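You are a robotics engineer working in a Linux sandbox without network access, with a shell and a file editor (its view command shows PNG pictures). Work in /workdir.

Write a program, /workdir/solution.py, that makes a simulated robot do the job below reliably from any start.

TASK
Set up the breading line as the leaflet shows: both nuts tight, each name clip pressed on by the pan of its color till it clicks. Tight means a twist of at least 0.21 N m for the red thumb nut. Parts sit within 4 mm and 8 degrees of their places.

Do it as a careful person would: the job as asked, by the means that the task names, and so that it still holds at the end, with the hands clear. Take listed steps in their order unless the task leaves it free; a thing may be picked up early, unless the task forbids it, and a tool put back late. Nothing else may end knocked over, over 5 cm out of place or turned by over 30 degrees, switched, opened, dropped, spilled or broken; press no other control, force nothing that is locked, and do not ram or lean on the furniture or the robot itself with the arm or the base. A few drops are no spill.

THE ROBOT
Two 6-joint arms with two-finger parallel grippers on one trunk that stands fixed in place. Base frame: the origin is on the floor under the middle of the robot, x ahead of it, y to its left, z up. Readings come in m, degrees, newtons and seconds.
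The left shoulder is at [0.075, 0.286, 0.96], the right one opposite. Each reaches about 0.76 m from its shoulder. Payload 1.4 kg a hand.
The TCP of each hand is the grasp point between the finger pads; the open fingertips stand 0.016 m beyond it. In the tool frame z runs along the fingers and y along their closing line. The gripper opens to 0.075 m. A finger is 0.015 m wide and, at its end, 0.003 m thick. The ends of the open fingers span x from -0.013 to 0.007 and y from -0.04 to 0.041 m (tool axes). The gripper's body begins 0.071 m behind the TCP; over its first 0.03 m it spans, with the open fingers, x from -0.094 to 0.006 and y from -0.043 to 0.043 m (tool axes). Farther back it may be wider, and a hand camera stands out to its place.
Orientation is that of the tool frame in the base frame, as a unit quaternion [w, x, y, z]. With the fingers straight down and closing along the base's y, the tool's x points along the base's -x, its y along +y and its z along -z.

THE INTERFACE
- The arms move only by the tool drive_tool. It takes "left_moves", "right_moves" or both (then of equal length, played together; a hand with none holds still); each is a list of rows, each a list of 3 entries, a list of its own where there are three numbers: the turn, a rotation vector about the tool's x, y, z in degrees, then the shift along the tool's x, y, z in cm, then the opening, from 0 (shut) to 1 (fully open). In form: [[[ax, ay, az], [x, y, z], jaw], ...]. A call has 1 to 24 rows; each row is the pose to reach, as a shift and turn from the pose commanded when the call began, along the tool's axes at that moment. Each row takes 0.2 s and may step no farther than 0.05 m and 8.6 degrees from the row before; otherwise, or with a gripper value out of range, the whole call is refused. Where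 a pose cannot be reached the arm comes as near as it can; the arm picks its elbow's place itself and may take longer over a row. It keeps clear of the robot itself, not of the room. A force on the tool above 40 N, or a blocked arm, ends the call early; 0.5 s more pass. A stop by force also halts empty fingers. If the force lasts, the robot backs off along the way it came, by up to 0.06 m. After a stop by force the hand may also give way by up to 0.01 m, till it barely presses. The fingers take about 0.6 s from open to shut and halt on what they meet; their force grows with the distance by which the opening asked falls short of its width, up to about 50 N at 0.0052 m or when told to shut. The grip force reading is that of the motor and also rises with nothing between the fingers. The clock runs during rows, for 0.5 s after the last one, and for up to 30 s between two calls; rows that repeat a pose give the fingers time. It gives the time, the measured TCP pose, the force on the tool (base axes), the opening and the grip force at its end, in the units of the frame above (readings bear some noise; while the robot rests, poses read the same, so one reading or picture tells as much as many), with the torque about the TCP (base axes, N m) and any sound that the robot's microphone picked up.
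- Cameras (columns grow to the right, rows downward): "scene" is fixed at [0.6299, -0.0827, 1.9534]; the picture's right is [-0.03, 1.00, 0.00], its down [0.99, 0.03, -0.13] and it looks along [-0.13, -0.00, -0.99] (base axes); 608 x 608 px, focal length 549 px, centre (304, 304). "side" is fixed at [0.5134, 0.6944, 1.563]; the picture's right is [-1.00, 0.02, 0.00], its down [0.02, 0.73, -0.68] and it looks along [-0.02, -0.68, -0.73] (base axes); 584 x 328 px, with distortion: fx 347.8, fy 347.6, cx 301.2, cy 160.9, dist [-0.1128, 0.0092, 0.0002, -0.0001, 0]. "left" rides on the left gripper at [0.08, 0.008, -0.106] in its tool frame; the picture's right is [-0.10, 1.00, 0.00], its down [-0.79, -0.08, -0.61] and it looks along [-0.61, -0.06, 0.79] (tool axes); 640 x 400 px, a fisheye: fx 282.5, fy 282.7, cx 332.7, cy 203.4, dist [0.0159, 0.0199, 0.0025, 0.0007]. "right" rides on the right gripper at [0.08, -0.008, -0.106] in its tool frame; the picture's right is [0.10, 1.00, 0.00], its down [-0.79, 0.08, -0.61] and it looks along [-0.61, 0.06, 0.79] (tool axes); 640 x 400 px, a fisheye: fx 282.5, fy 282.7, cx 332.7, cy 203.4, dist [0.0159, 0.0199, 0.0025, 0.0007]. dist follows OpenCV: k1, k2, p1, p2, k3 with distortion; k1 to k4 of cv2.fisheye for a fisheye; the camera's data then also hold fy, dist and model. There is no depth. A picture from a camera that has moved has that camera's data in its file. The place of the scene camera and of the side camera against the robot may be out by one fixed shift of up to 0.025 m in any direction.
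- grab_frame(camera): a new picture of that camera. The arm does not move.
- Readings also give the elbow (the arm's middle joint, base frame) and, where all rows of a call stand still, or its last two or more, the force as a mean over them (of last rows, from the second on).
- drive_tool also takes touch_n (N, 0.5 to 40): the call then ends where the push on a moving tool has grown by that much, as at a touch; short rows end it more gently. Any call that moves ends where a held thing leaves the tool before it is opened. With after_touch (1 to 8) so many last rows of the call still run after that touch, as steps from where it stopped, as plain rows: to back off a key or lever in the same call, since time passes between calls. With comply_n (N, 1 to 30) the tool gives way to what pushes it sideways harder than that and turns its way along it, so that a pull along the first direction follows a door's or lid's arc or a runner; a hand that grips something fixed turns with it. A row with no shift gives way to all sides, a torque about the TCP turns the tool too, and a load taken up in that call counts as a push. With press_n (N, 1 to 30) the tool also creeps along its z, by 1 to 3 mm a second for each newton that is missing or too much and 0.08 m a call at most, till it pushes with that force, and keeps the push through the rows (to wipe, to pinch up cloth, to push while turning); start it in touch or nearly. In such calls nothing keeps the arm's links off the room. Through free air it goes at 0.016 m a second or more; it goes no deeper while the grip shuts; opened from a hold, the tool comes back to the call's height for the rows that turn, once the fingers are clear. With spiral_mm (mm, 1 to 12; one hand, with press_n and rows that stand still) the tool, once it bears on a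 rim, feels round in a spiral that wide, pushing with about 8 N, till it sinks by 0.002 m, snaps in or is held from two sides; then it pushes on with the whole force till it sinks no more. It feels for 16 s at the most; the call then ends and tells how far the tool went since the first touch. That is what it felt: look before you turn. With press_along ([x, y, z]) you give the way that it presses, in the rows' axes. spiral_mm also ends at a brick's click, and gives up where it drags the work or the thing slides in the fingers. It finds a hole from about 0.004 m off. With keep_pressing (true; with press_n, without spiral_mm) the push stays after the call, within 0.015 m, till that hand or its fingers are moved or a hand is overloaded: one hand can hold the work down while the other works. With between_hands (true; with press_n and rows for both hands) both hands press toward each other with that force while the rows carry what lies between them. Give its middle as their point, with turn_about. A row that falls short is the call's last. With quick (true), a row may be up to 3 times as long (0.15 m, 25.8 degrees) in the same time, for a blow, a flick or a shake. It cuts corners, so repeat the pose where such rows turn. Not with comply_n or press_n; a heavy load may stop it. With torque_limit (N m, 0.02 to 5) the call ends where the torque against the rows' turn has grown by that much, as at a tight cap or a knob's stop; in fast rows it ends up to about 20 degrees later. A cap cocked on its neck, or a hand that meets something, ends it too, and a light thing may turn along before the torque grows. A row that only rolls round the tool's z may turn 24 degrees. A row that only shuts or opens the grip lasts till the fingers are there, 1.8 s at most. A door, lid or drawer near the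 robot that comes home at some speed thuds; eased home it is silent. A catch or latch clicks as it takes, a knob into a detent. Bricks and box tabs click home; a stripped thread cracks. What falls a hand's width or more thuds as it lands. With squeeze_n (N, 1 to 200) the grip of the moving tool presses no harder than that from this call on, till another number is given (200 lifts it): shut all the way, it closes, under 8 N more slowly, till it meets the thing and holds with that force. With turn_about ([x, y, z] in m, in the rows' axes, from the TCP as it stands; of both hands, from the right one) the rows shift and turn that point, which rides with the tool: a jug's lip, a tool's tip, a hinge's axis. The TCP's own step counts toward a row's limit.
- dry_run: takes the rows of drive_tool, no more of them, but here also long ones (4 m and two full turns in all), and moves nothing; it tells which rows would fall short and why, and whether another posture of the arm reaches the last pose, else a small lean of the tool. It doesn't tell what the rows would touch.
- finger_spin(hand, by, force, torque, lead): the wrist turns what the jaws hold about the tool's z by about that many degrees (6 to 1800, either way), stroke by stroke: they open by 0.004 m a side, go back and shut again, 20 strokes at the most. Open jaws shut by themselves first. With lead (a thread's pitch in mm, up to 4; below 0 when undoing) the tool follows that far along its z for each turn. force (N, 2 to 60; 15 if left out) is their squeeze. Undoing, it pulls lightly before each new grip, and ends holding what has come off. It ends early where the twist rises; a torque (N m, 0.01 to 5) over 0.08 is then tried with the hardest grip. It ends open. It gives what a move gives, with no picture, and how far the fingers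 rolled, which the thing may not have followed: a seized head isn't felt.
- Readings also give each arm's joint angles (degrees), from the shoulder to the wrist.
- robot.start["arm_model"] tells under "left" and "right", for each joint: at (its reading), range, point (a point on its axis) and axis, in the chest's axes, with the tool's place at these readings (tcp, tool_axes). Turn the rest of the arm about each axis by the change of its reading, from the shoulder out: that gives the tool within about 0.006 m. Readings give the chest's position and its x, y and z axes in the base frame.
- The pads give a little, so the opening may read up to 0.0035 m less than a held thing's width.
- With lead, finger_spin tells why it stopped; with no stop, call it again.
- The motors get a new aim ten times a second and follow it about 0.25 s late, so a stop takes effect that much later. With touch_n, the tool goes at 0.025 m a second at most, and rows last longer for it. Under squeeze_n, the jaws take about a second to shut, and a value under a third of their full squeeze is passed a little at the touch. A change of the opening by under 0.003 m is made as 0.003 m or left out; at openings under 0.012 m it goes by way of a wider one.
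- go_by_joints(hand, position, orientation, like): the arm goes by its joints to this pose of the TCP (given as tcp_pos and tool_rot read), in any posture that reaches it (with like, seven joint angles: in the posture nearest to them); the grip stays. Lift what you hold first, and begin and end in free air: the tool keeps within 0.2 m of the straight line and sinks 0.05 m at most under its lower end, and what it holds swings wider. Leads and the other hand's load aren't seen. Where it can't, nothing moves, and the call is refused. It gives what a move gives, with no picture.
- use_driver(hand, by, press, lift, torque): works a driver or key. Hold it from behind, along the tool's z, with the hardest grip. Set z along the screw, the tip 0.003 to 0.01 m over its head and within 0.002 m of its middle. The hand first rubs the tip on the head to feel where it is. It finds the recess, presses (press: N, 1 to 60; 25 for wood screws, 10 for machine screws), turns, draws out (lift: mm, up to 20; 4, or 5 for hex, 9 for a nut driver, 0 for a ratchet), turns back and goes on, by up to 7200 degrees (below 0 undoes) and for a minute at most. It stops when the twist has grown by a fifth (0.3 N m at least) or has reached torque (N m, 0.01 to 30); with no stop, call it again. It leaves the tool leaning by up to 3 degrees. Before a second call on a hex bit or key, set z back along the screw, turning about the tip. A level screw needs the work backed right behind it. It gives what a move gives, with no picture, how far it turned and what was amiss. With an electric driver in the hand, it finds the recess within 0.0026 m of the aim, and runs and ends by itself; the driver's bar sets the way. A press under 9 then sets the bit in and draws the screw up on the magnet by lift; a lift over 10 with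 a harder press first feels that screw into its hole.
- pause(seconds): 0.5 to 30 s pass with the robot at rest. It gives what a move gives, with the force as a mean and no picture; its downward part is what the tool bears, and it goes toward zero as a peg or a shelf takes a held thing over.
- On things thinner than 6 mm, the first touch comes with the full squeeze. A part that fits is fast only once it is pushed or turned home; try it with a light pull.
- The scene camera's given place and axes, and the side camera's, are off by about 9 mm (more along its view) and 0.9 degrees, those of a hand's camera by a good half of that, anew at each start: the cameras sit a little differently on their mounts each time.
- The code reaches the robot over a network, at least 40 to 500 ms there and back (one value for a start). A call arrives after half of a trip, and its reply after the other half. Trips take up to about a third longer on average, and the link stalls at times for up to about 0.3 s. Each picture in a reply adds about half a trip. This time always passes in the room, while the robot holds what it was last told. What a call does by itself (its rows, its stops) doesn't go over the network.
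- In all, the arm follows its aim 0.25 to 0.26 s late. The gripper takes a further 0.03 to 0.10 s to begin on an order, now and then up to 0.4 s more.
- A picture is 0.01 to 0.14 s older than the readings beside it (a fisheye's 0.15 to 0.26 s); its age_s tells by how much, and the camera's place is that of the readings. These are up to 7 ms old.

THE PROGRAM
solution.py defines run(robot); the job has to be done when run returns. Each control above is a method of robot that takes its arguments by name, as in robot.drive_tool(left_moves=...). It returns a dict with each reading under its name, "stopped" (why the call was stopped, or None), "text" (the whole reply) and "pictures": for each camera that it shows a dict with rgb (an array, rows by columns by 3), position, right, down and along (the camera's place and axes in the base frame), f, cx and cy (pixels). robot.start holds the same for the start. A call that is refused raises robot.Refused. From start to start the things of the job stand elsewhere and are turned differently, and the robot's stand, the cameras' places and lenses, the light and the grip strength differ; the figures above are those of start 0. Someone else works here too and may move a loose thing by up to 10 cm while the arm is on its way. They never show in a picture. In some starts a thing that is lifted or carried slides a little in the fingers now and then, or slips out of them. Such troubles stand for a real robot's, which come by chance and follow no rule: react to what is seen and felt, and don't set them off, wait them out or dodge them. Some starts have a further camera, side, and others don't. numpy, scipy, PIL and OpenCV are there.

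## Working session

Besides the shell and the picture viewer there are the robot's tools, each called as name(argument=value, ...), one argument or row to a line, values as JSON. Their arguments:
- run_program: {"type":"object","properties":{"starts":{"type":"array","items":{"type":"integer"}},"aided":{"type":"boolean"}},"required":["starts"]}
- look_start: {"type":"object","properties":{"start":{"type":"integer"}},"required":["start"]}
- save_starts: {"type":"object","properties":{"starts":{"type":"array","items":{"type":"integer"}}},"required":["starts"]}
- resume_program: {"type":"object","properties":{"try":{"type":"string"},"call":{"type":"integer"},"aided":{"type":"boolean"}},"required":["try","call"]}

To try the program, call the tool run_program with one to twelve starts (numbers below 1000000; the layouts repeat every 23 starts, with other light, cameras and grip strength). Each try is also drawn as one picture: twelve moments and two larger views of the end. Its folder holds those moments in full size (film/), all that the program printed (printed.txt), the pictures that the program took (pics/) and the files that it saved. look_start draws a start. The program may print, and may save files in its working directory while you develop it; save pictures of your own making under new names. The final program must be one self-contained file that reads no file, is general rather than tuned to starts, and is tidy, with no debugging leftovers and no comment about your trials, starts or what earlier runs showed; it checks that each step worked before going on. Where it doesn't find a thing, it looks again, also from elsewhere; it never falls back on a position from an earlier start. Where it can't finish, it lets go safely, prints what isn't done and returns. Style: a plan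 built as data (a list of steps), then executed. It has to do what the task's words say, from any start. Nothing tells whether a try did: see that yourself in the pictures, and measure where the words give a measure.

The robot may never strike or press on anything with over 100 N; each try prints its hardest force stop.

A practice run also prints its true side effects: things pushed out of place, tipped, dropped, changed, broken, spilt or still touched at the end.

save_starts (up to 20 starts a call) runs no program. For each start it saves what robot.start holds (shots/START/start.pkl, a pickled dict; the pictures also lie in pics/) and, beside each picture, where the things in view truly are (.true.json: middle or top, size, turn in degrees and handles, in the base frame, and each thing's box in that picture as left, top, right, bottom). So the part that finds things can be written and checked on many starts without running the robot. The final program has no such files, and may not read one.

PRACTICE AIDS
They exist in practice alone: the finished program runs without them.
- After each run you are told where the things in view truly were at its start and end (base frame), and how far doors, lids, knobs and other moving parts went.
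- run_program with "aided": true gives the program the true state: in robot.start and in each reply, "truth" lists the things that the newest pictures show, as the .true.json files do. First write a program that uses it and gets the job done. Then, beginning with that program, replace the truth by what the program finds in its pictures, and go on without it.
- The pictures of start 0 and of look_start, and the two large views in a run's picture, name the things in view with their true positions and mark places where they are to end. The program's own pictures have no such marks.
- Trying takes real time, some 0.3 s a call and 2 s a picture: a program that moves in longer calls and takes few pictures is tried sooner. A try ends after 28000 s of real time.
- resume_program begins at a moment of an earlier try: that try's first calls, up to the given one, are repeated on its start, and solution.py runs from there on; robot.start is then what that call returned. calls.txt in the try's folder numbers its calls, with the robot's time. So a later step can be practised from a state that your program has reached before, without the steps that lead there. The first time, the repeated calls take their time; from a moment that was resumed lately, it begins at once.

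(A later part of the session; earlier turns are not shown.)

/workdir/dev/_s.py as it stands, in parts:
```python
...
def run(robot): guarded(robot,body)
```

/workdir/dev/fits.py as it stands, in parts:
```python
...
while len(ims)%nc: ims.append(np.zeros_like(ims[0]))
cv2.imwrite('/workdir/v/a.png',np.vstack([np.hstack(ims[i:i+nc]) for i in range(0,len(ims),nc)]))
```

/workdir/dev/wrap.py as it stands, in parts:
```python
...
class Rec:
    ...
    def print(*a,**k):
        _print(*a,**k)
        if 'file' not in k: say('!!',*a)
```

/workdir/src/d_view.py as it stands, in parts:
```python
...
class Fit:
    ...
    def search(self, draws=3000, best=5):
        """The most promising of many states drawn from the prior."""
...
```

run_program(
  starts=[0,7,10,14,17,22],
  aided=true,
)

```text
start 0: the program ran to its end; ended at 1250 s after 581 calls; force stops 1, the hardest at 41 N; side effects: none; picture: runs/029_start0/film.png
truly, at the start (base frame, m): breading frame middle [0.622, -0.059, 0.778], turned -85.0 degrees; white breading pan middle [0.551, 0.264, 0.765], turned -4.0 degrees; yellow breading pan middle [0.782, 0.282, 0.765], turned -137.0 degrees; orange breading pan middle [0.418, 0.253, 0.765], turned -3.0 degrees; sifting grid middle [0.714, -0.337, 0.761], turned -74.0 degrees; draining grid middle [0.561, -0.352, 0.761], turned -6.0 degrees; drip bridge middle [0.476, -0.377, 0.755], turned -169.0 degrees; drip bridge middle [0.413, -0.369, 0.755], turned 0.0 degrees; fork cup middle [0.513, -0.584, 0.782], turned -74.0 degrees; splash guard middle [0.443, -0.05, 0.777], turned -90.0 degrees; starch name clip middle [0.38, -0.099, 0.747], turned 79.0 degrees; egg name clip middle [0.383, 0.05, 0.747], turned -111.0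 degrees; crumbs name clip middle [0.382, -0.211, 0.747], turned -8.0 degrees; red thumb nut middle [0.399, 0.135, 0.748], turned 85.0 degrees; red thumb nut middle [0.356, -0.321, 0.748], turned 155.0 degrees
truly, at the end (base frame, m): breading frame middle [0.536, -0.055, 0.778], turned -73.0 degrees; white breading pan middle [0.528, 0.266, 0.765], turned 0.0 degrees; yellow breading pan middle [0.782, 0.282, 0.765], turned -137.0 degrees; orange breading pan middle [0.414, 0.257, 0.765], turned -2.0 degrees; sifting grid middle [0.5, 0.072, 0.767], turned -73.0 degrees; draining grid middle [0.558, -0.348, 0.761], turned -5.0 degrees; drip bridge middle [0.543, -0.08, 0.802], turned -73.0 degrees; drip bridge middle [0.512, 0.019, 0.802], turned 107.0 degrees; fork cup middle [0.61, -0.2, 0.788], turned -11.0 degrees; splash guard middle [0.502, 0.156, 0.787], turned 15.0 degrees; starch name clip middle [0.403, 0.043, 0.805], turned 107.0 degrees; egg name clip middle [0.433, -0.058, 0.805], turned -73.0 degrees; crumbs name clip middle [0.464, -0.159, 0.806], turned -74.0 degrees; red thumb nut middle [0.396, 0.145, 0.749], turned 86.0 degrees; red thumb nut middle [0.652, -0.107, 0.819], turned 113.0 degrees
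frame: the guard is not where it was expected
splash guard: the guard is not where it was expected
splash guard: the guard is not where it was expected
NOT DONE splash guard
thumb nuts: the nut 2 cannot be reached
thumb nuts: the nut 2 cannot be reached
NOT DONE thumb nuts
pans: the white pan cannot be put down the way it is held
  STOP 208 stopped in row 16 (left hand): the force on the tool passed its limit at 41 N (the readings are from after the stop); the commanded pose is now the measured one
pans: the left arm was stopped: stopped in row 16 (left hand): the force on the tool passed its limit at 41 N (the readings are from after the stop); the commanded pose is now the measured one
NOT DONE pans
grids: the frame is not where it was expected
grids: the sifting grid does not sit right
NOT DONE grids
  SND 463 ['heard: snap']
  SND 545 ['heard: snap']

start 7: the program ran to its end; ended at 1615 s after 621 calls; force stops 0; side effects: none; picture: runs/029_start7/film.png
truly, at the start (base frame, m): breading frame middle [0.606, -0.003, 0.778], turned -90.0 degrees; white breading pan middle [0.58, 0.37, 0.765], turned 25.0 degrees; yellow breading pan middle [0.789, 0.279, 0.765], turned 101.0 degrees; orange breading pan middle [0.418, 0.295, 0.765], turned -8.0 degrees; sifting grid middle [0.721, -0.324, 0.761], turned 143.0 degrees; draining grid middle [0.59, -0.322, 0.761], turned 3.0 degrees; drip bridge middle [0.549, -0.501, 0.755], turned 170.0 degrees; drip bridge middle [0.384, -0.323, 0.755], turned 155.0 degrees; fork cup middle [0.474, -0.325, 0.782], turned -48.0 degrees; splash guard middle [0.452, 0.012, 0.777], turned -91.0 degrees; starch name clip middle [0.383, -0.015, 0.747], turned -58.0 degrees; egg name clip middle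 [0.383, 0.057, 0.747], turned -152.0 degrees; crumbs name clip middle [0.387, -0.177, 0.747], turned -116.0 degrees; red thumb nut middle [0.393, 0.145, 0.748], turned 2.0 degrees; red thumb nut middle [0.454, -0.227, 0.748], turned 22.0 degrees
truly, at the end (base frame, m): breading frame middle [0.621, -0.003, 0.778], turned -92.0 degrees; white breading pan middle [0.622, 0.129, 0.776], turned 88.0 degrees; yellow breading pan middle [0.6, -0.001, 0.83], turned -177.0 degrees; orange breading pan middle [0.616, -0.08, 0.776], turned -92.0 degrees; sifting grid middle [0.721, -0.324, 0.761], turned 143.0 degrees; draining grid middle [0.622, 0.039, 0.835], turned -64.0 degrees; drip bridge middle [0.623, 0.0, 0.851], turned -87.0 degrees; drip bridge middle [0.617, 0.04, 0.838], turned 83.0 degrees; fork cup middle [0.644, -0.164, 0.788], turned 24.0 degrees; splash guard middle [0.615, 0.24, 0.777], turned -6.0 degrees; starch name clip middle [0.526, 0.132, 0.805], turned -92.0 degrees; egg name clip middle [0.522, 0.027, 0.805], turned -92.0 degrees; crumbs name clip middle [0.519, -0.078, 0.805], turned -91.0 degrees; red thumb nut middle [0.386, 0.139, 0.748], turned 4.0 degrees; red thumb nut middle [0.454, -0.227, 0.748], turned 22.0 degrees
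frame: the guard is not where it was expected
splash guard: the guard cannot be reached
splash guard: the guard cannot be reached
NOT DONE splash guard
thumb nuts: the nut 2 does not go onto its seat
thumb nuts: the nut 2 does not go onto its seat
NOT DONE thumb nuts
pans: the yellow pan does not go onto its seat
the yellow pan cannot be put down the way it is held
pans: the yellow pan cannot be reached
NOT DONE pans
grids: the draining grid is not where it was expected
grids: the draining grid is not where it was expected
NOT DONE grids
drip bridges: the bridge 2 is not where it was expected
drip bridges: the bridge 1 is not where it was expected
NOT DONE drip bridges
  SND 504 ['heard: snap']
  SND 547 ['heard: snap']
  SND 590 ['heard: snap']

start 10: the program ran to its end; ended at 1622 s after 677 calls; force stops 2, the hardest at 40 N; side effects: none; picture: runs/029_start10/film.png
truly, at the start (base frame, m): breading frame middle [0.646, -0.106, 0.778], turned 81.0 degrees; white breading pan middle [0.555, 0.244, 0.765], turned -11.0 degrees; yellow breading pan middle [0.758, 0.245, 0.765], turned 62.0 degrees; orange breading pan middle [0.411, 0.248, 0.765], turned 6.0 degrees; sifting grid middle [0.663, -0.406, 0.761], turned 120.0 degrees; draining grid middle [0.694, -0.583, 0.761], turned 79.0 degrees; drip bridge middle [0.507, -0.596, 0.755], turned 26.0 degrees; drip bridge middle [0.41, -0.403, 0.755], turned -30.0 degrees; fork cup middle [0.514, -0.388, 0.782], turned -125.0 degrees; splash guard middle [0.453, -0.116, 0.777], turned -87.0 degrees; starch name clip middle [0.374, -0.048, 0.747], turned -153.0 degrees; egg name clip middle [0.386, 0.032, 0.747], turned 30.0 degrees; crumbs name clip middle [0.382, -0.185, 0.747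], turned -64.0 degrees; red thumb nut middle [0.423, 0.091, 0.748], turned -40.0 degrees; red thumb nut middle [0.392, -0.248, 0.748], turned 117.0 degrees
truly, at the end (base frame, m): breading frame middle [0.554, -0.14, 0.778], turned 88.0 degrees; white breading pan middle [0.55, -0.149, 0.827], turned 106.0 degrees; yellow breading pan middle [0.758, 0.245, 0.765], turned 62.0 degrees; orange breading pan middle [0.558, -0.063, 0.776], turned 89.0 degrees; sifting grid middle [0.55, -0.268, 0.791], turned 179.0 degrees; draining grid middle [0.635, -0.288, 0.816], turned 77.0 degrees; drip bridge middle [0.507, -0.596, 0.755], turned 26.0 degrees; drip bridge middle [0.4, -0.392, 0.755], turned -27.0 degrees; fork cup middle [0.468, -0.016, 0.85], turned -65.0 degrees; splash guard middle [0.482, -0.037, 0.825], turned 7.0 degrees; starch name clip middle [0.374, -0.048, 0.747], turned -153.0 degrees; egg name clip middle [0.386, 0.032, 0.747], turned 30.0 degrees; crumbs name clip middle [0.379, -0.192, 0.747], turned -65.0 degrees; red thumb nut middle [0.433, -0.309, 0.754], turned 155.0 degrees; red thumb nut middle [0.46, -0.055, 0.819], turned 144.0 degrees
s
pans: the white pan does not go onto its seat
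the white pan is not where it was expected
pans: the white pan does not go onto its seat
the white pan cannot be put down the way it is held
NOT DONE pans
  STOP 404 stopped in row 24 (right hand): the arm was blocked; the commanded pose is now the measured one
grids: the right arm was stopped: stopped in row 24 (right hand): the arm was blocked; the commanded pose is now the measured one
  STOP 411 stopped in row 9 (right hand): the arm was blocked (hand on something outside); the commanded pose is now the measured one
the right arm was stopped: stopped in row 9 (right hand): the arm was blocked (hand on something outside); the commanded pose is now the measured one
  STOP 445 stopped in row 18 (right hand): the arm was blocked; the commanded pose is now the measured one
grids: the right arm was stopped: stopped in row 18 (right hand): the arm was blocked; the commanded pose is now the measured one
  STOP 447 stopped in row 24 (right hand): the arm was blocked; the commanded pose is now the measured one
the right arm was stopped: stopped in row 24 (right hand): the arm was blocked; the commanded pose is now the measured one
NOT DONE grids
drip bridges: the frame is not where it was expected
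  STOP 496 stopped in row 12 (right hand): the force on the tool passed its limit at 40 N (the readings are from after the stop); the commanded pose is now the measured one
the right arm was stopped: stopped in row 12 (right hand): the force on the tool passed its limit at 40 N (the readings are from after the stop); the commanded pose is now the measured one
drip bridges: the frame is not where it was expected
NOT DONE drip bridges
  STOP 584 stopped in row 18 (right hand): the force on the tool passed its limit at 40 N (the readings are from after the stop); the commanded pose is now the measured one
name clips: the right arm was stopped: stopped in row 18 (right hand): the force on the tool passed its limit at 40 N (the readings are from after the stop); the commanded pose is now the measured one
  STOP 624 stopped in row 22 (right hand): the arm was blocked (hand on something outside); the commanded pose is now the measured one
name clips: the right arm was stopped: stopped in row 22 (right hand): the arm was blocked (hand on something outside); the commanded pose is now the measured one
NOT DONE name clips
fork cup: the cup is not where it was expected
fork cup: the cup is not where it was expected
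NOT DONE fork cup

start 14: the program ran to its end; ended at 1262 s after 584 calls; force stops 0; side effects: none; picture: runs/029_start14/film.png
truly, at the start (base frame, m): breading frame middle [0.659, 0.067, 0.778], turned -89.0 degrees; white breading pan middle [0.526, 0.384, 0.765], turned -1.0 degrees; yellow breading pan middle [0.691, 0.444, 0.765], turned 136.0 degrees; orange breading pan middle [0.378, 0.371, 0.765], turned -19.0 degrees; sifting grid middle [0.686, -0.243, 0.761], turned 106.0 degrees; draining grid middle [0.477, -0.219, 0.761], turned -14.0 degrees; drip bridge middle [0.485, -0.494, 0.755], turned 85.0 degrees; drip bridge middle [0.364, -0.281, 0.755], turned -180.0 degrees; fork cup middle [0.548, -0.371, 0.782], turned 174.0 degrees; splash guard middle [0.479, 0.032, 0.777], turned -84.0 degrees; starch name clip middle [0.387, 0.091, 0.747], turned -74.0 degrees; egg name clip middle [0.328, 0.131, 0.747], turned -96.0 degrees; crumbs name clip middle [0.385, 0.019, 0.747], turned 168.0 degrees; red thumb nut middle [0.396, 0.245, 0.748], turned -76.0 degrees; red thumb nut middle [0.321, -0.071, 0.748], turned -38.0 degrees
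truly, at the end (base frame, m): breading frame middle [0.493, 0.009, 0.778], turned -89.0 degrees; white breading pan middle [0.53, 0.382, 0.765], turned -1.0 degrees; yellow breading pan middle [0.691, 0.444, 0.765], turned 136.0 degrees; orange breading pan middle [0.378, 0.371, 0.765], turned -19.0 degrees; sifting grid middle [0.686, -0.243, 0.761], turned 106.0 degrees; draining grid middle [0.492, 0.037, 0.767], turned -89.0 degrees; drip bridge middle [0.489, -0.017, 0.802], turned 91.0 degrees; drip bridge middle [0.49, 0.089, 0.802], turned 91.0 degrees; fork cup middle [0.523, -0.151, 0.788], turned -154.0 degrees; splash guard middle [0.523, 0.174, 0.835], turned 0.0 degrees; starch name clip middle [0.33, 0.232, 0.747], turned 59.0 degrees; egg name clip middle [0.328, 0.131, 0.747], turned -96.0 degrees; crumbs name clip middle [0.413, -0.397, 0.747], turned -150.0 degrees; red thumb nut middle [0.396, 0.245, 0.748], turned -76.0 degrees; red thumb nut middle [0.588, 0.148, 0.819], turned -21.0 degrees
splash guard: the guard is not where it was expected
splash guard: the guard is not where it was expected
NOT DONE splash guard
thumb nuts: the nut 1 is not where it was expected
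thumb nuts: the nut 1 is not where it was expected
NOT DONE thumb nuts
pans: the white pan cannot be put down the way it is held
pans: the white pan cannot be put down the way it is held
NOT DONE pans
grids: the draining grid does not sit right
grids: the draining grid does not sit right
NOT DONE grids
drip bridges: the bridge 2 does not sit right
name clips: the starch clip does not go onto its seat
name clips: the starch clip does not go onto its seat
NOT DONE name clips

start 17: the program ran to its end; ended at 1134 s after 464 calls; force stops 3, the hardest at 43 N; side effects: bl clip crumbs on the floor; picture: runs/029_start17/film.png
truly, at the start (base frame, m): breading frame middle [0.618, 0.164, 0.778], turned -94.0 degrees; white breading pan middle [0.535, 0.501, 0.765], turned 3.0 degrees; yellow breading pan middle [0.72, 0.497, 0.765], turned -13.0 degrees; orange breading pan middle [0.371, 0.449, 0.765], turned 14.0 degrees; sifting grid middle [0.716, -0.121, 0.761], turned 71.0 degrees; draining grid middle [0.583, -0.198, 0.761], turned -167.0 degrees; drip bridge middle [0.448, -0.168, 0.755], turned -3.0 degrees; drip bridge middle [0.327, -0.184, 0.755], turned -7.0 degrees; fork cup middle [0.417, -0.284, 0.782], turned -74.0 degrees; splash guard middle [0.383, 0.195, 0.777], turned -86.0 degrees; starch name clip middle [0.325, 0.118, 0.747], turned -75.0 degrees; egg name clip middle [0.312, 0.211, 0.747], turned -3.0 degrees; crumbs name clip middle [0.454, 0.06, 0.747], turned -66.0 degrees; red thumb nut middle [0.443, 0.297, 0.748], turned 81.0 degrees; red thumb nut middle [0.376, -0.051, 0.748], turned -138.0 degrees
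truly, at the end (base frame, m): breading frame middle [0.618, 0.164, 0.778], turned -94.0 degrees; white breading pan middle [0.624, 0.296, 0.776], turned -94.0 degrees; yellow breading pan middle [0.72, 0.497, 0.765], turned -13.0 degrees; orange breading pan middle [0.65, 0.216, 0.817], turned -8.0 degrees; sifting grid middle [0.716, -0.121, 0.761], turned 71.0 degrees; draining grid middle [0.304, -0.031, 0.761], turned -176.0 degrees; drip bridge middle [0.448, -0.168, 0.755], turned -3.0 degrees; drip bridge middle [0.342, -0.158, 0.755], turned -10.0 degrees; fork cup middle [0.635, 0.003, 0.788], turned 15.0 degrees; splash guard middle [0.355, 0.382, 0.777], turned -72.0 degrees; starch name clip middle [0.325, 0.118, 0.747], turned -75.0 degrees; egg name clip middle [0.304, 0.212, 0.747], turned 12.0 degrees; crumbs name clip middle [0.34, -0.193, 0.007], turned 60.0 degrees; red thumb nut middle [0.191, 0.134, 0.06], turned 72.0 degrees; red thumb nut middle [0.38, -0.136, 0.748], turned -119.0 degrees
frame: the crumbs clip is not where it was expected
frame: the guard is not where it was expected
splash guard: the guard cannot be reached
splash guard: the guard cannot be reached
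NOT DONE splash guard
thumb nuts: the nut 2 does not go onto its seat
thumb nuts: the nut 1 is not where it was expected
NOT DONE thumb nuts
pans: the white pan is not where it was expected
  STOP 320 stopped in row 21 (left hand): the held thing left the tool; the commanded pose is now the measured one
pans: the left arm was stopped: stopped in row 21 (left hand): the held thing left the tool; the commanded pose is now the measured one
NOT DONE pans
  STOP 352 stopped in row 4 (left hand): the force on the tool passed its limit at 40 N (the readings are from after the stop); the commanded pose is now the measured one
grids: the left arm was stopped: stopped in row 4 (left hand): the force on the tool passed its limit at 40 N (the readings are from after the stop); the commanded pose is now the measured one
grids: the draining grid is not where it was expected
NOT DONE grids
drip bridges: the bridge 1 is not where it was expected
  STOP 375 stopped in row 20 (left hand): the force on the tool passed its limit at 43 N (the readings are from after the stop); the commanded pose is now the measured one
drip bridges: the left arm was stopped: stopped in row 20 (left hand): the force on the tool passed its limit at 43 N (the readings are from after the stop); the commanded pose is now the measured one
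NOT DONE drip bridges
  STOP 384 stopped in row 3 (left hand): the force on the tool passed its limit at 40 N (the readings are from after the stop); the commanded pose is now the measured one
name clips: the left arm was stopped: stopped in row 3 (left hand): the force on the tool passed its limit at 40 N (the readings are from after the stop); the commanded pose is now the measured one
  SND 426 ['heard: thud']
  SND 428 ['heard: thud']
name clips: the crumbs clip is not where it was expected
NOT DONE name clips

start 22: the program ran to its end; ended at 1638 s after 605 calls; force stops 1, the hardest at 41 N; side effects: none; picture: runs/029_start22/film.png
truly, at the start (base frame, m): breading frame middle [0.686, 0.014, 0.778], turned -104.0 degrees; white breading pan middle [0.615, 0.33, 0.765], turned -4.0 degrees; yellow breading pan middle [0.806, 0.342, 0.765], turned 146.0 degrees; orange breading pan middle [0.469, 0.466, 0.765], turned -180.0 degrees; sifting grid middle [0.686, -0.394, 0.761], turned -81.0 degrees; draining grid middle [0.739, -0.267, 0.761], turned 106.0 degrees; drip bridge middle [0.576, -0.259, 0.755], turned -77.0 degrees; drip bridge middle [0.464, -0.318, 0.755], turned 6.0 degrees; fork cup middle [0.541, -0.468, 0.782], turned 77.0 degrees; splash guard middle [0.488, 0.044, 0.777], turned -91.0 degrees; starch name clip middle [0.416, 0.056, 0.747], turned -101.0 degrees; egg name clip middle [0.414, 0.126, 0.747], turned -90.0 degrees; crumbs name clip middle [0.416, -0.073, 0.747], turned -138.0 degrees; red thumb nut middle [0.471, 0.237, 0.748], turned -91.0 degrees; red thumb nut middle [0.486, -0.17, 0.748], turned 58.0 degrees
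truly, at the end (base frame, m): breading frame middle [0.541, -0.001, 0.778], turned -86.0 degrees; white breading pan middle [0.607, 0.41, 0.765], turned 14.0 degrees; yellow breading pan middle [0.806, 0.342, 0.765], turned 146.0 degrees; orange breading pan middle [0.546, -0.077, 0.776], turned 94.0 degrees; sifting grid middle [0.532, 0.131, 0.767], turned -85.0 degrees; draining grid middle [0.54, 0.028, 0.767], turned 94.0 degrees; drip bridge middle [0.539, -0.021, 0.803], turned -86.0 degrees; drip bridge middle [0.533, 0.075, 0.802], turned 92.0 degrees; fork cup middle [0.581, -0.159, 0.788], turned 141.0 degrees; splash guard middle [0.585, 0.28, 0.761], turned 17.0 degrees; starch name clip middle [0.531, 0.286, 0.747], turned 90.0 degrees; egg name clip middle [0.444, 0.317, 0.747], turned 2.0 degrees; crumbs name clip middle [0.595, -0.311, 0.747], turned 176.0 degrees; red thumb nut middle [0.626, 0.143, 0.819], turned -9.0 degrees; red thumb nut middle [0.588, -0.333, 0.751], turned 50.0 degrees
splash guard: the guard is not where it was expected
splash guard: the guard is not where it was expected
NOT DONE splash guard
thumb nuts: the nut 2 is not where it was expected
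thumb nuts: the nut 2 is not where it was expected
NOT DONE thumb nuts
  STOP 377 stopped in row 12 (left hand): the force on the tool passed its limit at 41 N (the readings are from after the stop); the commanded pose is now the measured one
pans: the left arm was stopped: stopped in row 12 (left hand): the force on the tool passed its limit at 41 N (the readings are from after the stop); the commanded pose is now the measured one
the white pan is not where it was expected
pans: the white pan is not where it was expected
NOT DONE pans
grids: the sifting grid does not sit right
grids: the sifting grid is not where it was expected
NOT DONE grids
name clips: the starch clip is not where it was expected
name clips: the starch clip is not where it was expected
NOT DONE name clips
```

```bash
cd /workdir && for s in 0 7 14; do echo "== $s"; awk '/!!/{print; exit} {print}' runs/029_start$s/trace.txt | cut -c1-170 | tail -n 26; done
```

```text
== 0
             look 11 [ -9.8 -13.1   5.2   2.9   1.   -1.3] frame 0.66/317 None
             look 13 [ 4.2 -0.2  1.3  1.  -0.5  0.3] frame 0.59/557 None
             look 17 [ -5.1 -13.5  -1.5   1.7  -4.8   0.5] frame 0.65/410 None
             look 19 [-6.9  2.1 -2.5 -0.2  0.1 -0.1] frame 0.67/609 None
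  21   76s move egg clip right p20 h0 t0 cost 5.8 spot 0.40 -0.28 0.74
             look 24 [-3.5 -4.7 -0.2 -0.5  0.1  0.1] frame 0.70/380 egg clip 0.77/57
             look 27 [-0.5 -1.6 -0.3 -0.4 -0.1  0. ] frame 0.69/345 egg clip 0.78/78
             look 29 [-1.6 -2.3  0.3 -0.4 -0.1 -0.2] frame 0.48/70 egg clip 0.62/74
             look 35 [ 0.6 -0.2 -1.5 -0.2 -0.1  0. ] frame 0.60/209 egg clip 0.72/51
  35  110s   pick -> open 19.2 off [-0.3  0.1  0.9  0.1 -0.2  0.4] 0.72/51
             look 37 [-2.8  0.4  2.5  0.4  0.1  0.1] frame 0.54/267 egg clip 0.67/51
             look 39 [-0.9  0.3  1.4  0.4  0.2  0.1] frame 0.56/238 egg clip 0.69/51
             look 41 [-0.7  0.3  1.1  0.4  0.2  0.2] frame 0.57/185 egg clip 0.74/51
  41  123s   carry_over -> egg clip (215.4 -233.4 z7.1 yaw84.1 tilt0.5) 0.74/51 TRUE(213 -237 z7 yaw-96 tilt1)
  42  125s let_go egg clip (215.4 -233.4 z7.1 yaw84.1 tilt0.5) 0.74/51 TRUE(216 -236 z0 yaw-97 tilt1)
             look 46 [-0.1  0.6  0.6  0.3  0.1  0.1] frame 0.54/265 egg clip 0.81/85
  46  131s   let_go -> egg clip (216.1 -233.2 z-0.6 yaw83.6 tilt0.3) 0.81/85 TRUE(216 -236 z0 yaw-97 tilt0)
  46  131s move guard left p35 h3 t0 cost 8.7 spot 0.60 0.10 0.80
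             look 51 [-1.1  0.9  0.1  1.  -0.1  0.4] frame 0.62/546 guard 0.11/189
!! frame: the guard is not where it was expected
== 7
             look 11 [13.8  8.7  3.6 -2.6  0.7  2.8] frame 0.58/391 None
             look 13 [-3.8 -1.  -0.8  0.7  0.2 -0.1] frame 0.68/650 None
             look 17 [15.2  4.7  1.9  1.5 -0.4  1.1] frame 0.68/384 None
             look 19 [ 1.3 -0.1  1.  -0.8  0.1  0.1] frame 0.73/606 None
  21   82s move guard left p35 h3 t0 cost 12.0 spot 0.62 0.18 0.80
             look 24 [-0.   3.2 -0.7  0.5  0.  -0. ] frame 0.63/546 guard 0.62/186
             look 28 [ 0.1  2.1  0.   0.4  0.1 -0.1] frame 0.61/523 guard 0.59/159
             look 31 [ 0.2  1.9  0.3  0.3  0.  -0. ] frame 0.61/510 guard 0.60/165
             look 39 [ 0.   1.7 -0.1  0.2  0.1  0. ] frame 0.61/547 guard 0.66/128
  39  129s   pick -> open 3.2 off [ 2.   2.6 -2.2 -2.2 -0.2 -0.1] 0.66/128
             look 42 [-1.9 -1.2  0.7 -0.2  0.2 -0.1] frame 0.65/416 guard 0.56/123
             look 44 [-1.7 -2.1  1.  -0.2  0.1 -0.3] frame 0.63/424 guard 0.11/124
!! frame: the guard is not where it was expected
== 14
             look 88 [ 0.3 -0.2  0.5 -0.  -0.1 -0.1] frame 0.64/295 starch clip 0.87/41
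  88  214s   carry_over -> starch clip (-145.3 -327.0 z10.7 yaw-31.3 tilt0.4) 0.87/41 TRUE(-143 -328 z10 yaw149 tilt0)
  89  216s let_go starch clip (-145.3 -327.0 z10.7 yaw-31.3 tilt0.4) 0.87/41 TRUE(-142 -327 z0 yaw149 tilt1)
             look 93 [ 0.3  0.1  1.  -0.1 -0.   0.1] frame 0.71/343 starch clip 0.88/63
  93  221s   let_go -> starch clip (-144.7 -325.6 z1.1 yaw-31.5 tilt0.1) 0.88/63 TRUE(-142 -327 z0 yaw149 tilt0)
  93  221s move guard left p35 h2 t0 cost 9.7 spot 0.64 0.25 0.80
             look 96 [-1.4  2.6 -1.1  0.4  0.   0.2] frame 0.62/501 guard 0.69/157
             look 100 [-1.1  1.8 -1.   0.3  0.   0.1] frame 0.60/488 guard 0.58/168
             look 102 [-1.1  1.3 -0.5  0.3  0.   0. ] frame 0.59/487 guard 0.58/165
             look 109 [-0.3  1.5 -0.5  0.3  0.1  0.1] frame 0.61/505 guard 0.73/119
 109  255s   pick -> open 3.6 off [ 2.6 -1.6 -1.3  1.5  0.5 -0. ] 0.73/119
             look 112 [-1.1 -4.   0.4 -0.6 -0.1 -0.2] frame 0.64/513 guard 0.45/122
             look 115 [-0.6 -3.7  0.2 -0.5 -0.  -0.3] frame 0.63/519 guard 0.43/123
 115  268s   carry_over -> guard (-141.6 -1.8 z67.2 yaw90.1 tilt0.8) 0.43/123 TRUE(-144 -4 z63 yaw90 tilt1)
 116  270s let_go guard (-141.6 -1.8 z67.2 yaw90.1 tilt0.8) 0.43/123 TRUE(-144 -1 z58 yaw90 tilt0)
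             look 120 [-0.7 -3.2  0.5 -0.4 -0.  -0.3] frame 0.65/487 guard 0.48/164
 120  276s   let_go -> guard (-141.2 1.4 z58.1 yaw89.9 tilt0.2) 0.48/164 TRUE(-144 -1 z58 yaw90 tilt0)
 120  276s tow_frame left p35 h4 from 0.644 0.109 -89 to 0.467 0.043 -90
             look 122 [-1.9 -1.4 -1.1 -0.1  0.  -0.4] frame 0.64/751 frame 0.64/751
             look 126 [-0.7 -0.5 -0.5 -0.1  0.  -0.3] frame 0.61/735 frame 0.61/735
             look 131 [-0.2 -0.1 -0.1  0.   0.1 -0. ] frame 0.59/741 frame 0.59/741
             look 163 [-0.2  1.9 -2.6  0.2 -0.1 -0. ] frame 0.71/775 frame 0.71/775
 163  350s   tow_frame -> 0.479 0.050 -89.2 0.71 TRUE 0.491 0.036 -89
 163  350s move guard left p50 h0 t0 cost 5.1 seat
             look 165 [-1.6 -1.  -1.3  0.1  0.1 -0.3] frame 0.70/555 guard 0.19/138
!! splash guard: the guard is not where it was expected
```

```bash
cd /workdir && cat > dev/fv.py <<'E'
# fv.py ncols scale [crop x0,y0,x1,y1|-] run:n run:n ...
import sys,glob,cv2,numpy as np
nc,sc,crop=int(sys.argv[1]),float(sys.argv[2]),sys.argv[3]; ims=[]
for a in sys.argv[4:]:
    if ':' in a: run,a=a.split(':'); r,s=run.split('_') if '_' in run else (run,'')
    d=glob.glob(f'/workdir/runs/{r}_start{s or "*"}')[0]; im=cv2.imread(f'{d}/fit/{int(a):04d}.jpg')
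    if crop!='-': x0,y0,x1,y1=map(int,crop.split(',')); im=im[y0:y1,x0:x1]
    im=cv2.resize(im,None,fx=sc,fy=sc,interpolation=cv2.INTER_AREA); cv2.putText(im,f'{s}:{a}',(4,16),0,.55,(0,255,255),2); ims.append(im)
while len(ims)%nc: ims.append(ims[0]*0)
cv2.imwrite('/workdir/v/a.png',np.vstack([np.hstack(ims[i:i+nc]) for i in range(0,len(ims),nc)]))
E
python dev/fv.py 2 0.7 - 029_0:51 029_7:42 44 029_14:115 120 165
```

```text
(no output)
```

View /workdir/v/a.png

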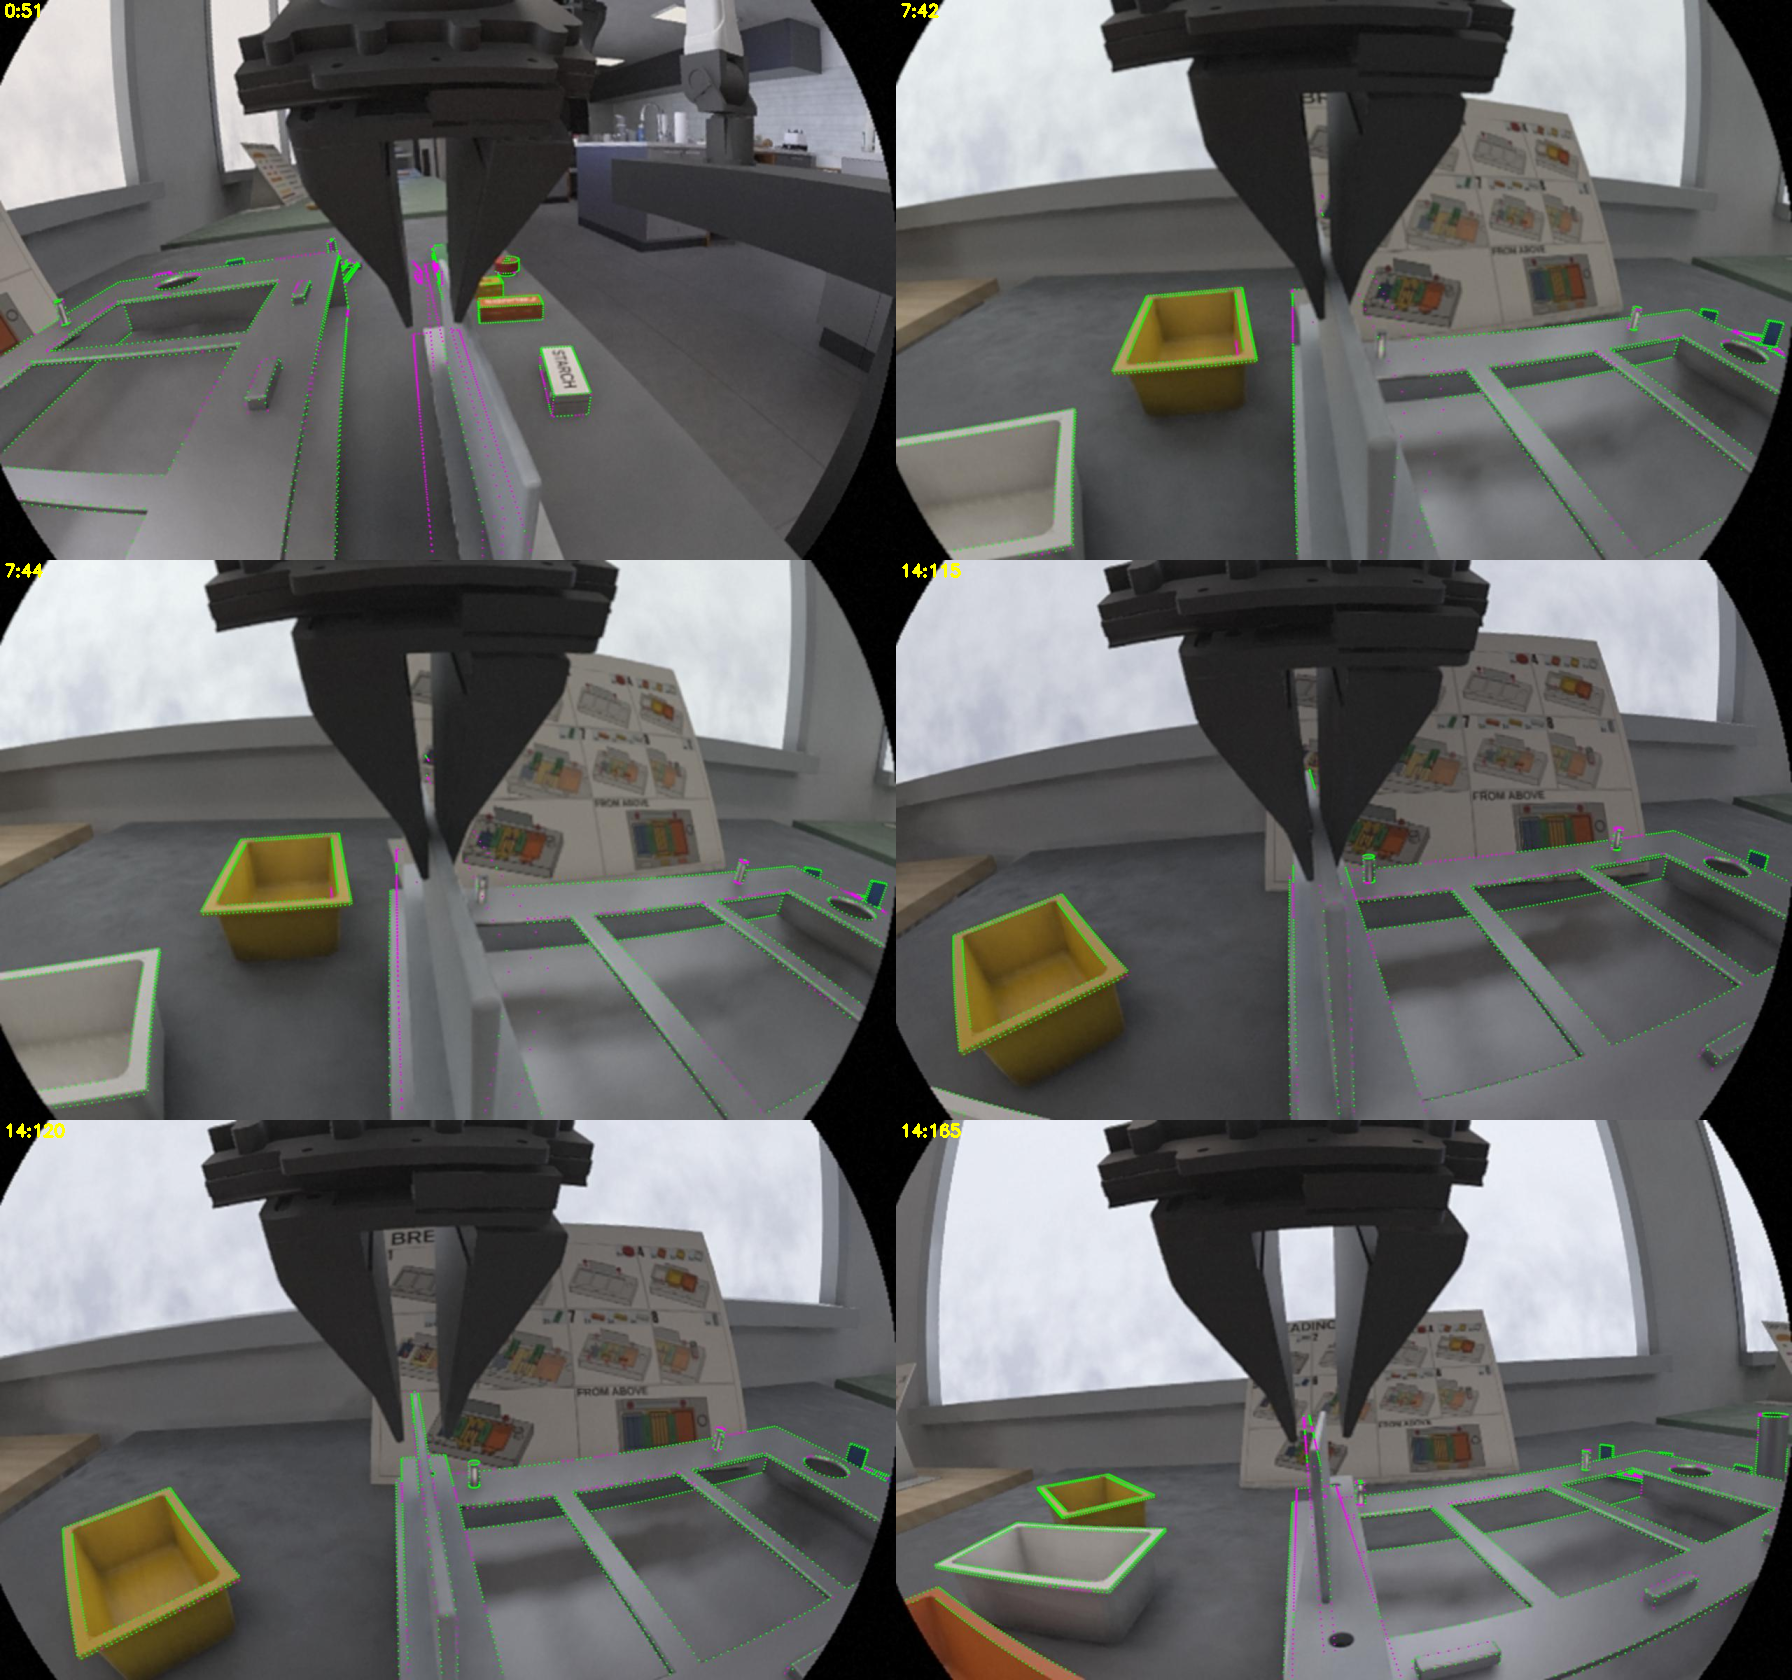

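```bash
cd /workdir && cat > dev/tr.sh <<'E'
#!/bin/bash
# tr.sh run_start from to [looks]
f=$(ls -d /workdir/runs/${1%_*}_start${1#*_})/trace.txt
awk -v a=${2:-0} -v b=${3:-99999} -v l=$4 '{ if ($1=="look") n=$2; else if ($1!="!!") n=$1; if (n+0>=a && n+0<=b && (l!="" || $1!="look")) print }' $f | sed -E 's/ +/ /g; s/\[ /[/g; s/ \]/]/g' | cut -c1-150
E
chmod +x dev/tr.sh; dev/tr.sh 029_7 45 621 | grep -v "let_go [a-z]" | head -90
```

```text
 50 157s recover -> 0.86 0.87 0.81 0.55 0.83 0.76 0.83 0.78 0.86 0.85 0.80 0.81 0.89 0.81
!! splash guard: the guard cannot be reached
 50 157s recover 
 51 157s recover -> 0.86 0.87 0.81 0.55 0.83 0.76 0.82 0.77 0.86 0.85 0.80 0.81 0.89 0.81
!! splash guard: the guard cannot be reached
 51 157s recover 
 52 157s recover -> 0.86 0.87 0.81 0.55 0.83 0.76 0.82 0.77 0.86 0.85 0.80 0.81 0.89 0.81
!! NOT DONE splash guard
 52 157s move nut 2 left p50 h2 t0 cost 2.1 seat
 64 210s pick -> open 26.8 off [-2.3 -0.5 0.4 1.1 -2.3 0.1] 0.76/46
 81 249s carry_over -> nut 2 (-109.3 98.6 z80.8 yaw59.6 tilt0.8) 0.83/46 TRUE(-110 94 z80 yaw62 tilt3)
 83 257s wiggle (2,) dz -0.7
 85 264s wiggle (3.5,) dz -1.5
 98 288s carry_over -> nut 2 (-109.8 98.5 z81.2 yaw60.0 tilt0.7) 0.82/46 TRUE(-109 94 z81 yaw63 tilt3)
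 100 296s wiggle (2,) dz -1.0
 102 303s wiggle (3.5,) dz -1.4
 114 325s carry_over -> nut 2 (-109.7 99.0 z82.3 yaw59.9 tilt0.4) 0.82/46 TRUE(-108 93 z82 yaw63 tilt3)
 116 333s wiggle (2,) dz -1.0
 118 340s wiggle (3.5,) dz -1.7
!! thumb nuts: the nut 2 does not go onto its seat
 121 345s recover 
 127 358s carry_over -> nut 2 (-118.5 -211.2 z6.4 yaw89.3 tilt0.5) 0.79/46 TRUE(-116 -214 z6 yaw92 tilt2)
 132 368s let_go -> nut 2 (-116.4 -213.3 z0.1 yaw89.2 tilt0.6) 0.66/65 TRUE(-116 -213 z0 yaw92 tilt0)
 138 382s recover -> 0.86 0.87 0.81 0.54 0.83 0.76 0.83 0.77 0.86 0.84 0.80 0.81 0.89 0.81
 138 382s move nut 2 left p50 h2 t0 cost 2.1 seat
 149 414s pick -> open 26.8 off [-1.5 -0.4 0.5 0.9 -2.3 0.3] 0.78/45
 165 449s carry_over -> nut 2 (-110.7 98.5 z79.4 yaw59.6 tilt0.6) 0.81/47 TRUE(-110 93 z79 yaw63 tilt3)
 167 457s wiggle (2,) dz -1.2
 169 464s wiggle (3.5,) dz -1.8
 179 481s carry_over -> nut 2 (-110.0 98.3 z80.0 yaw59.9 tilt0.4) 0.82/46 TRUE(-109 92 z80 yaw64 tilt3)
 181 489s wiggle (2,) dz -0.8
 183 496s wiggle (3.5,) dz -1.8
 195 518s carry_over -> nut 2 (-109.7 98.7 z80.4 yaw59.7 tilt1.1) 0.82/46 TRUE(-108 91 z80 yaw64 tilt4)
 197 526s wiggle (2,) dz -2.1
 199 533s wiggle (3.5,) dz -1.6
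!! thumb nuts: the nut 2 does not go onto its seat
 202 539s recover 
 206 548s carry_over -> nut 2 (-115.3 -214.2 z11.1 yaw89.5 tilt0.1) 0.79/45 TRUE(-114 -217 z11 yaw93 tilt2)
 211 557s let_go -> nut 2 (-114.8 -218.4 z0.2 yaw90.0 tilt0.7) 0.67/66 TRUE(-115 -219 z0 yaw94 tilt0)
 217 572s recover -> 0.87 0.87 0.81 0.67 0.83 0.76 0.82 0.77 0.86 0.83 0.80 0.81 0.89 0.82
!! NOT DONE thumb nuts
 217 572s move white pan left p35 h2 t0 cost 1.5 seat
 227 602s pick -> open 8.4 off [-0.1 0.5 1. -0. -5.1 -0.] 0.75/220
 232 616s carry_over -> white pan (-105.6 0.3 z64.7 yaw179.8 tilt0.2) 0.72/220 TRUE(-106 1 z61 yaw-180 tilt1)
 238 627s let_go -> white pan (-104.3 -1.2 z10.8 yaw-179.7 tilt0.2) 0.60/241 TRUE(-105 -1 z11 yaw-180 tilt0)
 238 627s move orange pan right p50 h8 t0 cost 2.9 seat
 256 677s pick -> open 8.4 off [0.7 -6.3 -2.4 -0.8 5.4 0.9] 0.61/184
 272 711s carry_over -> orange pan (104.4 1.9 z62.3 yaw-179.6 tilt0.7) 0.73/105 TRUE(104 -7 z60 yaw-3 tilt2)
 274 721s wiggle (2,) dz -9.0
 276 727s wiggle (3.5,) dz -1.6
 287 748s carry_over -> orange pan (106.6 1.2 z62.8 yaw179.6 tilt0.8) 0.71/166 TRUE(102 -7 z62 yaw-3 tilt1)
 289 757s wiggle (2,) dz -6.3
 295 766s let_go -> orange pan (105.5 0.2 z10.1 yaw178.9 tilt0.3) 0.68/171 TRUE(106 -0 z11 yaw-1 tilt0)
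 295 766s move yellow pan left p54 h9 t0 cost 5.9 seat
 313 814s pick -> open 8.4 off [4.3 -4.8 -0.4 1.8 5.3 0.4] 0.61/161
 335 866s carry_over -> yellow pan (3.2 -11.0 z58.5 yaw178.7 tilt0.8) 0.62/169 TRUE(-1 6 z52 yaw178 tilt3)
 337 876s wiggle (2,) dz -2.7
 339 883s wiggle (3.5,) dz -1.3
 357 920s carry_over -> yellow pan (1.7 0.2 z61.5 yaw179.5 tilt0.3) 0.82/179 TRUE(-7 13 z62 yaw-178 tilt6)
 359 929s wiggle (2,) dz -1.4
 361 936s wiggle (3.5,) dz -0.9
 372 956s carry_over -> yellow pan (0.0 0.7 z64.4 yaw-179.8 tilt0.5) 0.62/173 TRUE(-3 17 z63 yaw-180 tilt6)
 374 966s wiggle (2,) dz -1.9
 376 973s wiggle (3.5,) dz -1.4
!! pans: the yellow pan does not go onto its seat
 379 978s recover 
!! the yellow pan cannot be put down the way it is held
 385 994s recover -> 0.18 0.71 0.82 0.76 0.83 0.77 0.86 0.82 0.81 0.81 0.89 0.81
!! pans: the yellow pan cannot be reached
 385 994s recover 
 386 994s recover -> 0.18 0.71 0.83 0.76 0.82 0.77 0.86 0.83 0.81 0.81 0.89 0.81
!! NOT DONE pans
 386 994s move draining grid right p46 h0 t-30 cost 6.8 seat
 398 1035s pick -> open 3.2 off [-0.4 5.5 1.2 -1.1 -0.5 0.2] 0.54/259
!! grids: the draining grid is not where it was expected
 408 1069s recover 
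 414 1085s recover -> 0.22 0.71 0.83 0.25 0.82 0.77 0.86 0.83 0.81 0.81 0.89 0.81
 414 1085s move draining grid left p41 h0 t0 cost 1.6 seat
!! grids: the draining grid is not where it was expected
 417 1102s recover 
 423 1118s recover -> 0.26 0.71 0.83 0.34 0.82 0.76 0.86 0.83 0.80 0.81 0.89 0.81
!! NOT DONE grids
 423 1118s move bridge 2 right p50 h0 t0 cost 1.7 seat
 434 1151s pick -> open 3.2 off [-0.1 -0.2 0.2 -0.1 0. 0.2] 0.49/97
!! drip bridges: the bridge 2 is not where it was expected
 443 1183s recover 
 449 1200s recover -> 0.20 0.71 0.83 0.30 0.82 0.20 0.86 0.81 0.80 0.81 0.89 0.82
 449 1200s move bridge 1 right p46 h0 t0 cost 3.6 seat
 467 1248s pick -> open 3.2 off [-0.3 -1. 0.7 0.4 -1. 0.1] 0.49/101
!! drip bridges: the bridge 1 is not where it was expected
```

```bash
cd /workdir && cat > dev/errs.py <<'E'
import sys,glob,re,numpy as np
for f in sorted(glob.glob(f'/workdir/runs/{sys.argv[1]}_*/trace.txt')):
    s=f.split('start')[1].split('/')[0]; mv=None; out=[]
    for l in open(f):
        m=re.search(r'move (.*) (left|right) (p-?\d+) (h\d+) (t-?\d+) cost \S+ (\w+)',l)
        if m: mv=m.groups(); first=True; continue
        m=re.search(r'(\d+) +\d+s +carry_over -> .*?\((\S+) (\S+) z(\S+) yaw(\S+) tilt(\S+)\) (\S+) TRUE\((\S+) (\S+) z(\S+) yaw(\S+) tilt(\S+)\)',l)
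        if m and first and mv[5]=='seat':
            first=False; v=m.groups(); e=[float(v[i])-float(v[i+6]) for i in(1,2,3)]; dy=(float(v[4])-float(v[10])+90)%180-90
            out.append('%s:%s %s %s %s err %.0f %.0f %.0f yaw %.0f tilt %s/%s'%(s,v[0],mv[0],mv[1][0]+mv[2],mv[3],*e,dy,v[5],v[11]))
    print('\n'.join(out))
E
python dev/errs.py 029 | sort -k2,3 | cut -c1-80
```

```text
0:325 bridge 1 rp28 h0 err -1 1 -0 yaw 0 tilt 0.2/0
10:492 bridge 1 rp20 h0 err 5 -2 -12 yaw -1 tilt 3.3/2
14:400 bridge 1 rp41 h0 err 0 0 0 yaw -0 tilt 0.2/0
22:497 bridge 1 rp28 h0 err 0 1 -0 yaw -1 tilt 0.3/0
0:354 bridge 2 rp35 h0 err -0 -0 -0 yaw -0 tilt 0.7/1
10:542 bridge 2 rp20 h0 err 8 -3 -9 yaw 1 tilt 4.0/3
14:341 bridge 2 rp28 h0 err 0 1 0 yaw -0 tilt 0.8/1
14:376 bridge 2 rp28 h0 err -0 1 -0 yaw -0 tilt 0.2/0
22:524 bridge 2 rp50 h1 err -3 1 1 yaw 2 tilt 0.4/1
0:379 crumbs clip rp0 h0 err 1 1 -2 yaw 0 tilt 0.7/1
10:591 crumbs clip rp46 h1 err 6 -3 -0 yaw 0 tilt 1.1/3
10:629 crumbs clip rp41 h1 err 6 -2 0 yaw 1 tilt 0.7/3
7:582 crumbs clip rp20 h1 err -1 1 -0 yaw -1 tilt 0.2/2
14:576 cup rp20 h11 err -0 -0 3 yaw 5 tilt 0.5/1
22:597 cup rp28 h9 err -2 2 -1 yaw -78 tilt 0.0/0
0:573 cup rp41 h9 err -2 3 1 yaw 73 tilt 0.5/1
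7:613 cup rp41 h8 err -1 2 -0 yaw 47 tilt 0.5/2
17:454 cup rp50 h8 err -0 -0 2 yaw 73 tilt 0.6/1
0:256 draining grid rp35 h3 err -9 -7 4 yaw 0 tilt 0.2/1
14:278 draining grid rp20 h2 err 0 -1 -2 yaw 1 tilt 0.3/0
14:310 draining grid lp20 h2 err 1 -2 -2 yaw -0 tilt 0.6/1
22:418 draining grid rp41 h2 err 0 -1 -2 yaw -0 tilt 0.8/0
0:420 egg clip rp10 h0 err -1 0 0 yaw 0 tilt 0.8/1
7:536 egg clip lp28 h1 err -1 3 -2 yaw 0 tilt 0.5/2
0:149 nut 1 rp46 h4 err -1 3 -0 yaw 23 tilt 0.8/1
10:137 nut 1 rp28 h11 err 3 -0 -0 yaw 40 tilt 0.2/0
22:271 nut 1 lp46 h9 err -5 2 1 yaw 90 tilt 0.8/1
10:115 nut 2 rp28 h0 err 2 -2 -0 yaw 64 tilt 0.7/1
17:181 nut 2 lp50 h6 err 2 9 1 yaw -28 tilt 1.6/8
7:165 nut 2 lp50 h2 err -1 6 0 yaw -3 tilt 0.6/3
7:81 nut 2 lp50 h2 err 1 5 1 yaw -2 tilt 0.8/3
10:183 orange pan lp41 h7 err 2 2 2 yaw -0 tilt 0.6/1
22:340 orange pan lp41 h2 err -1 -2 1 yaw 1 tilt 0.9/1
7:272 orange pan rp50 h8 err 0 9 2 yaw 3 tilt 0.7/2
0:295 sifting grid rp41 h2 err -0 -3 1 yaw 0 tilt 1.4/2
22:444 sifting grid rp41 h2 err 1 -0 -2 yaw -1 tilt 0.4/0
0:494 starch clip rp28 h0 err 1 -1 0 yaw 0 tilt 0.6/0
14:430 starch clip lp0 h0 err 2 -0 0 yaw -0 tilt 0.8/1
14:500 starch clip lp0 h0 err 1 0 1 yaw 1 tilt 0.6/1
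7:498 starch clip lp20 h1 err -0 1 1 yaw -1 tilt 0.4/2
0:179 white pan lp10 h2 err 1 7 -0 yaw 0 tilt 0.1/0
0:218 white pan lp10 h2 err -2 2 11 yaw 1 tilt 0.2/4
10:253 white pan rp54 h8 err 2 16 0 yaw 12 tilt 1.4/2
10:334 white pan rp50 h9 err -2 10 1 yaw 0 tilt 0.4/1
14:230 white pan lp10 h2 err -3 -3 2 yaw 1 tilt 0.6/0
14:255 white pan lp10 h2 err -2 -3 2 yaw 0 tilt 0.8/1
17:298 white pan lp35 h2 err 0 1 3 yaw 0 tilt 0.2/1
7:232 white pan lp35 h2 err 0 -1 4 yaw -0 tilt 0.2/1
7:335 yellow pan lp54 h9 err 4 -17 6 yaw 1 tilt 0.8/3
```

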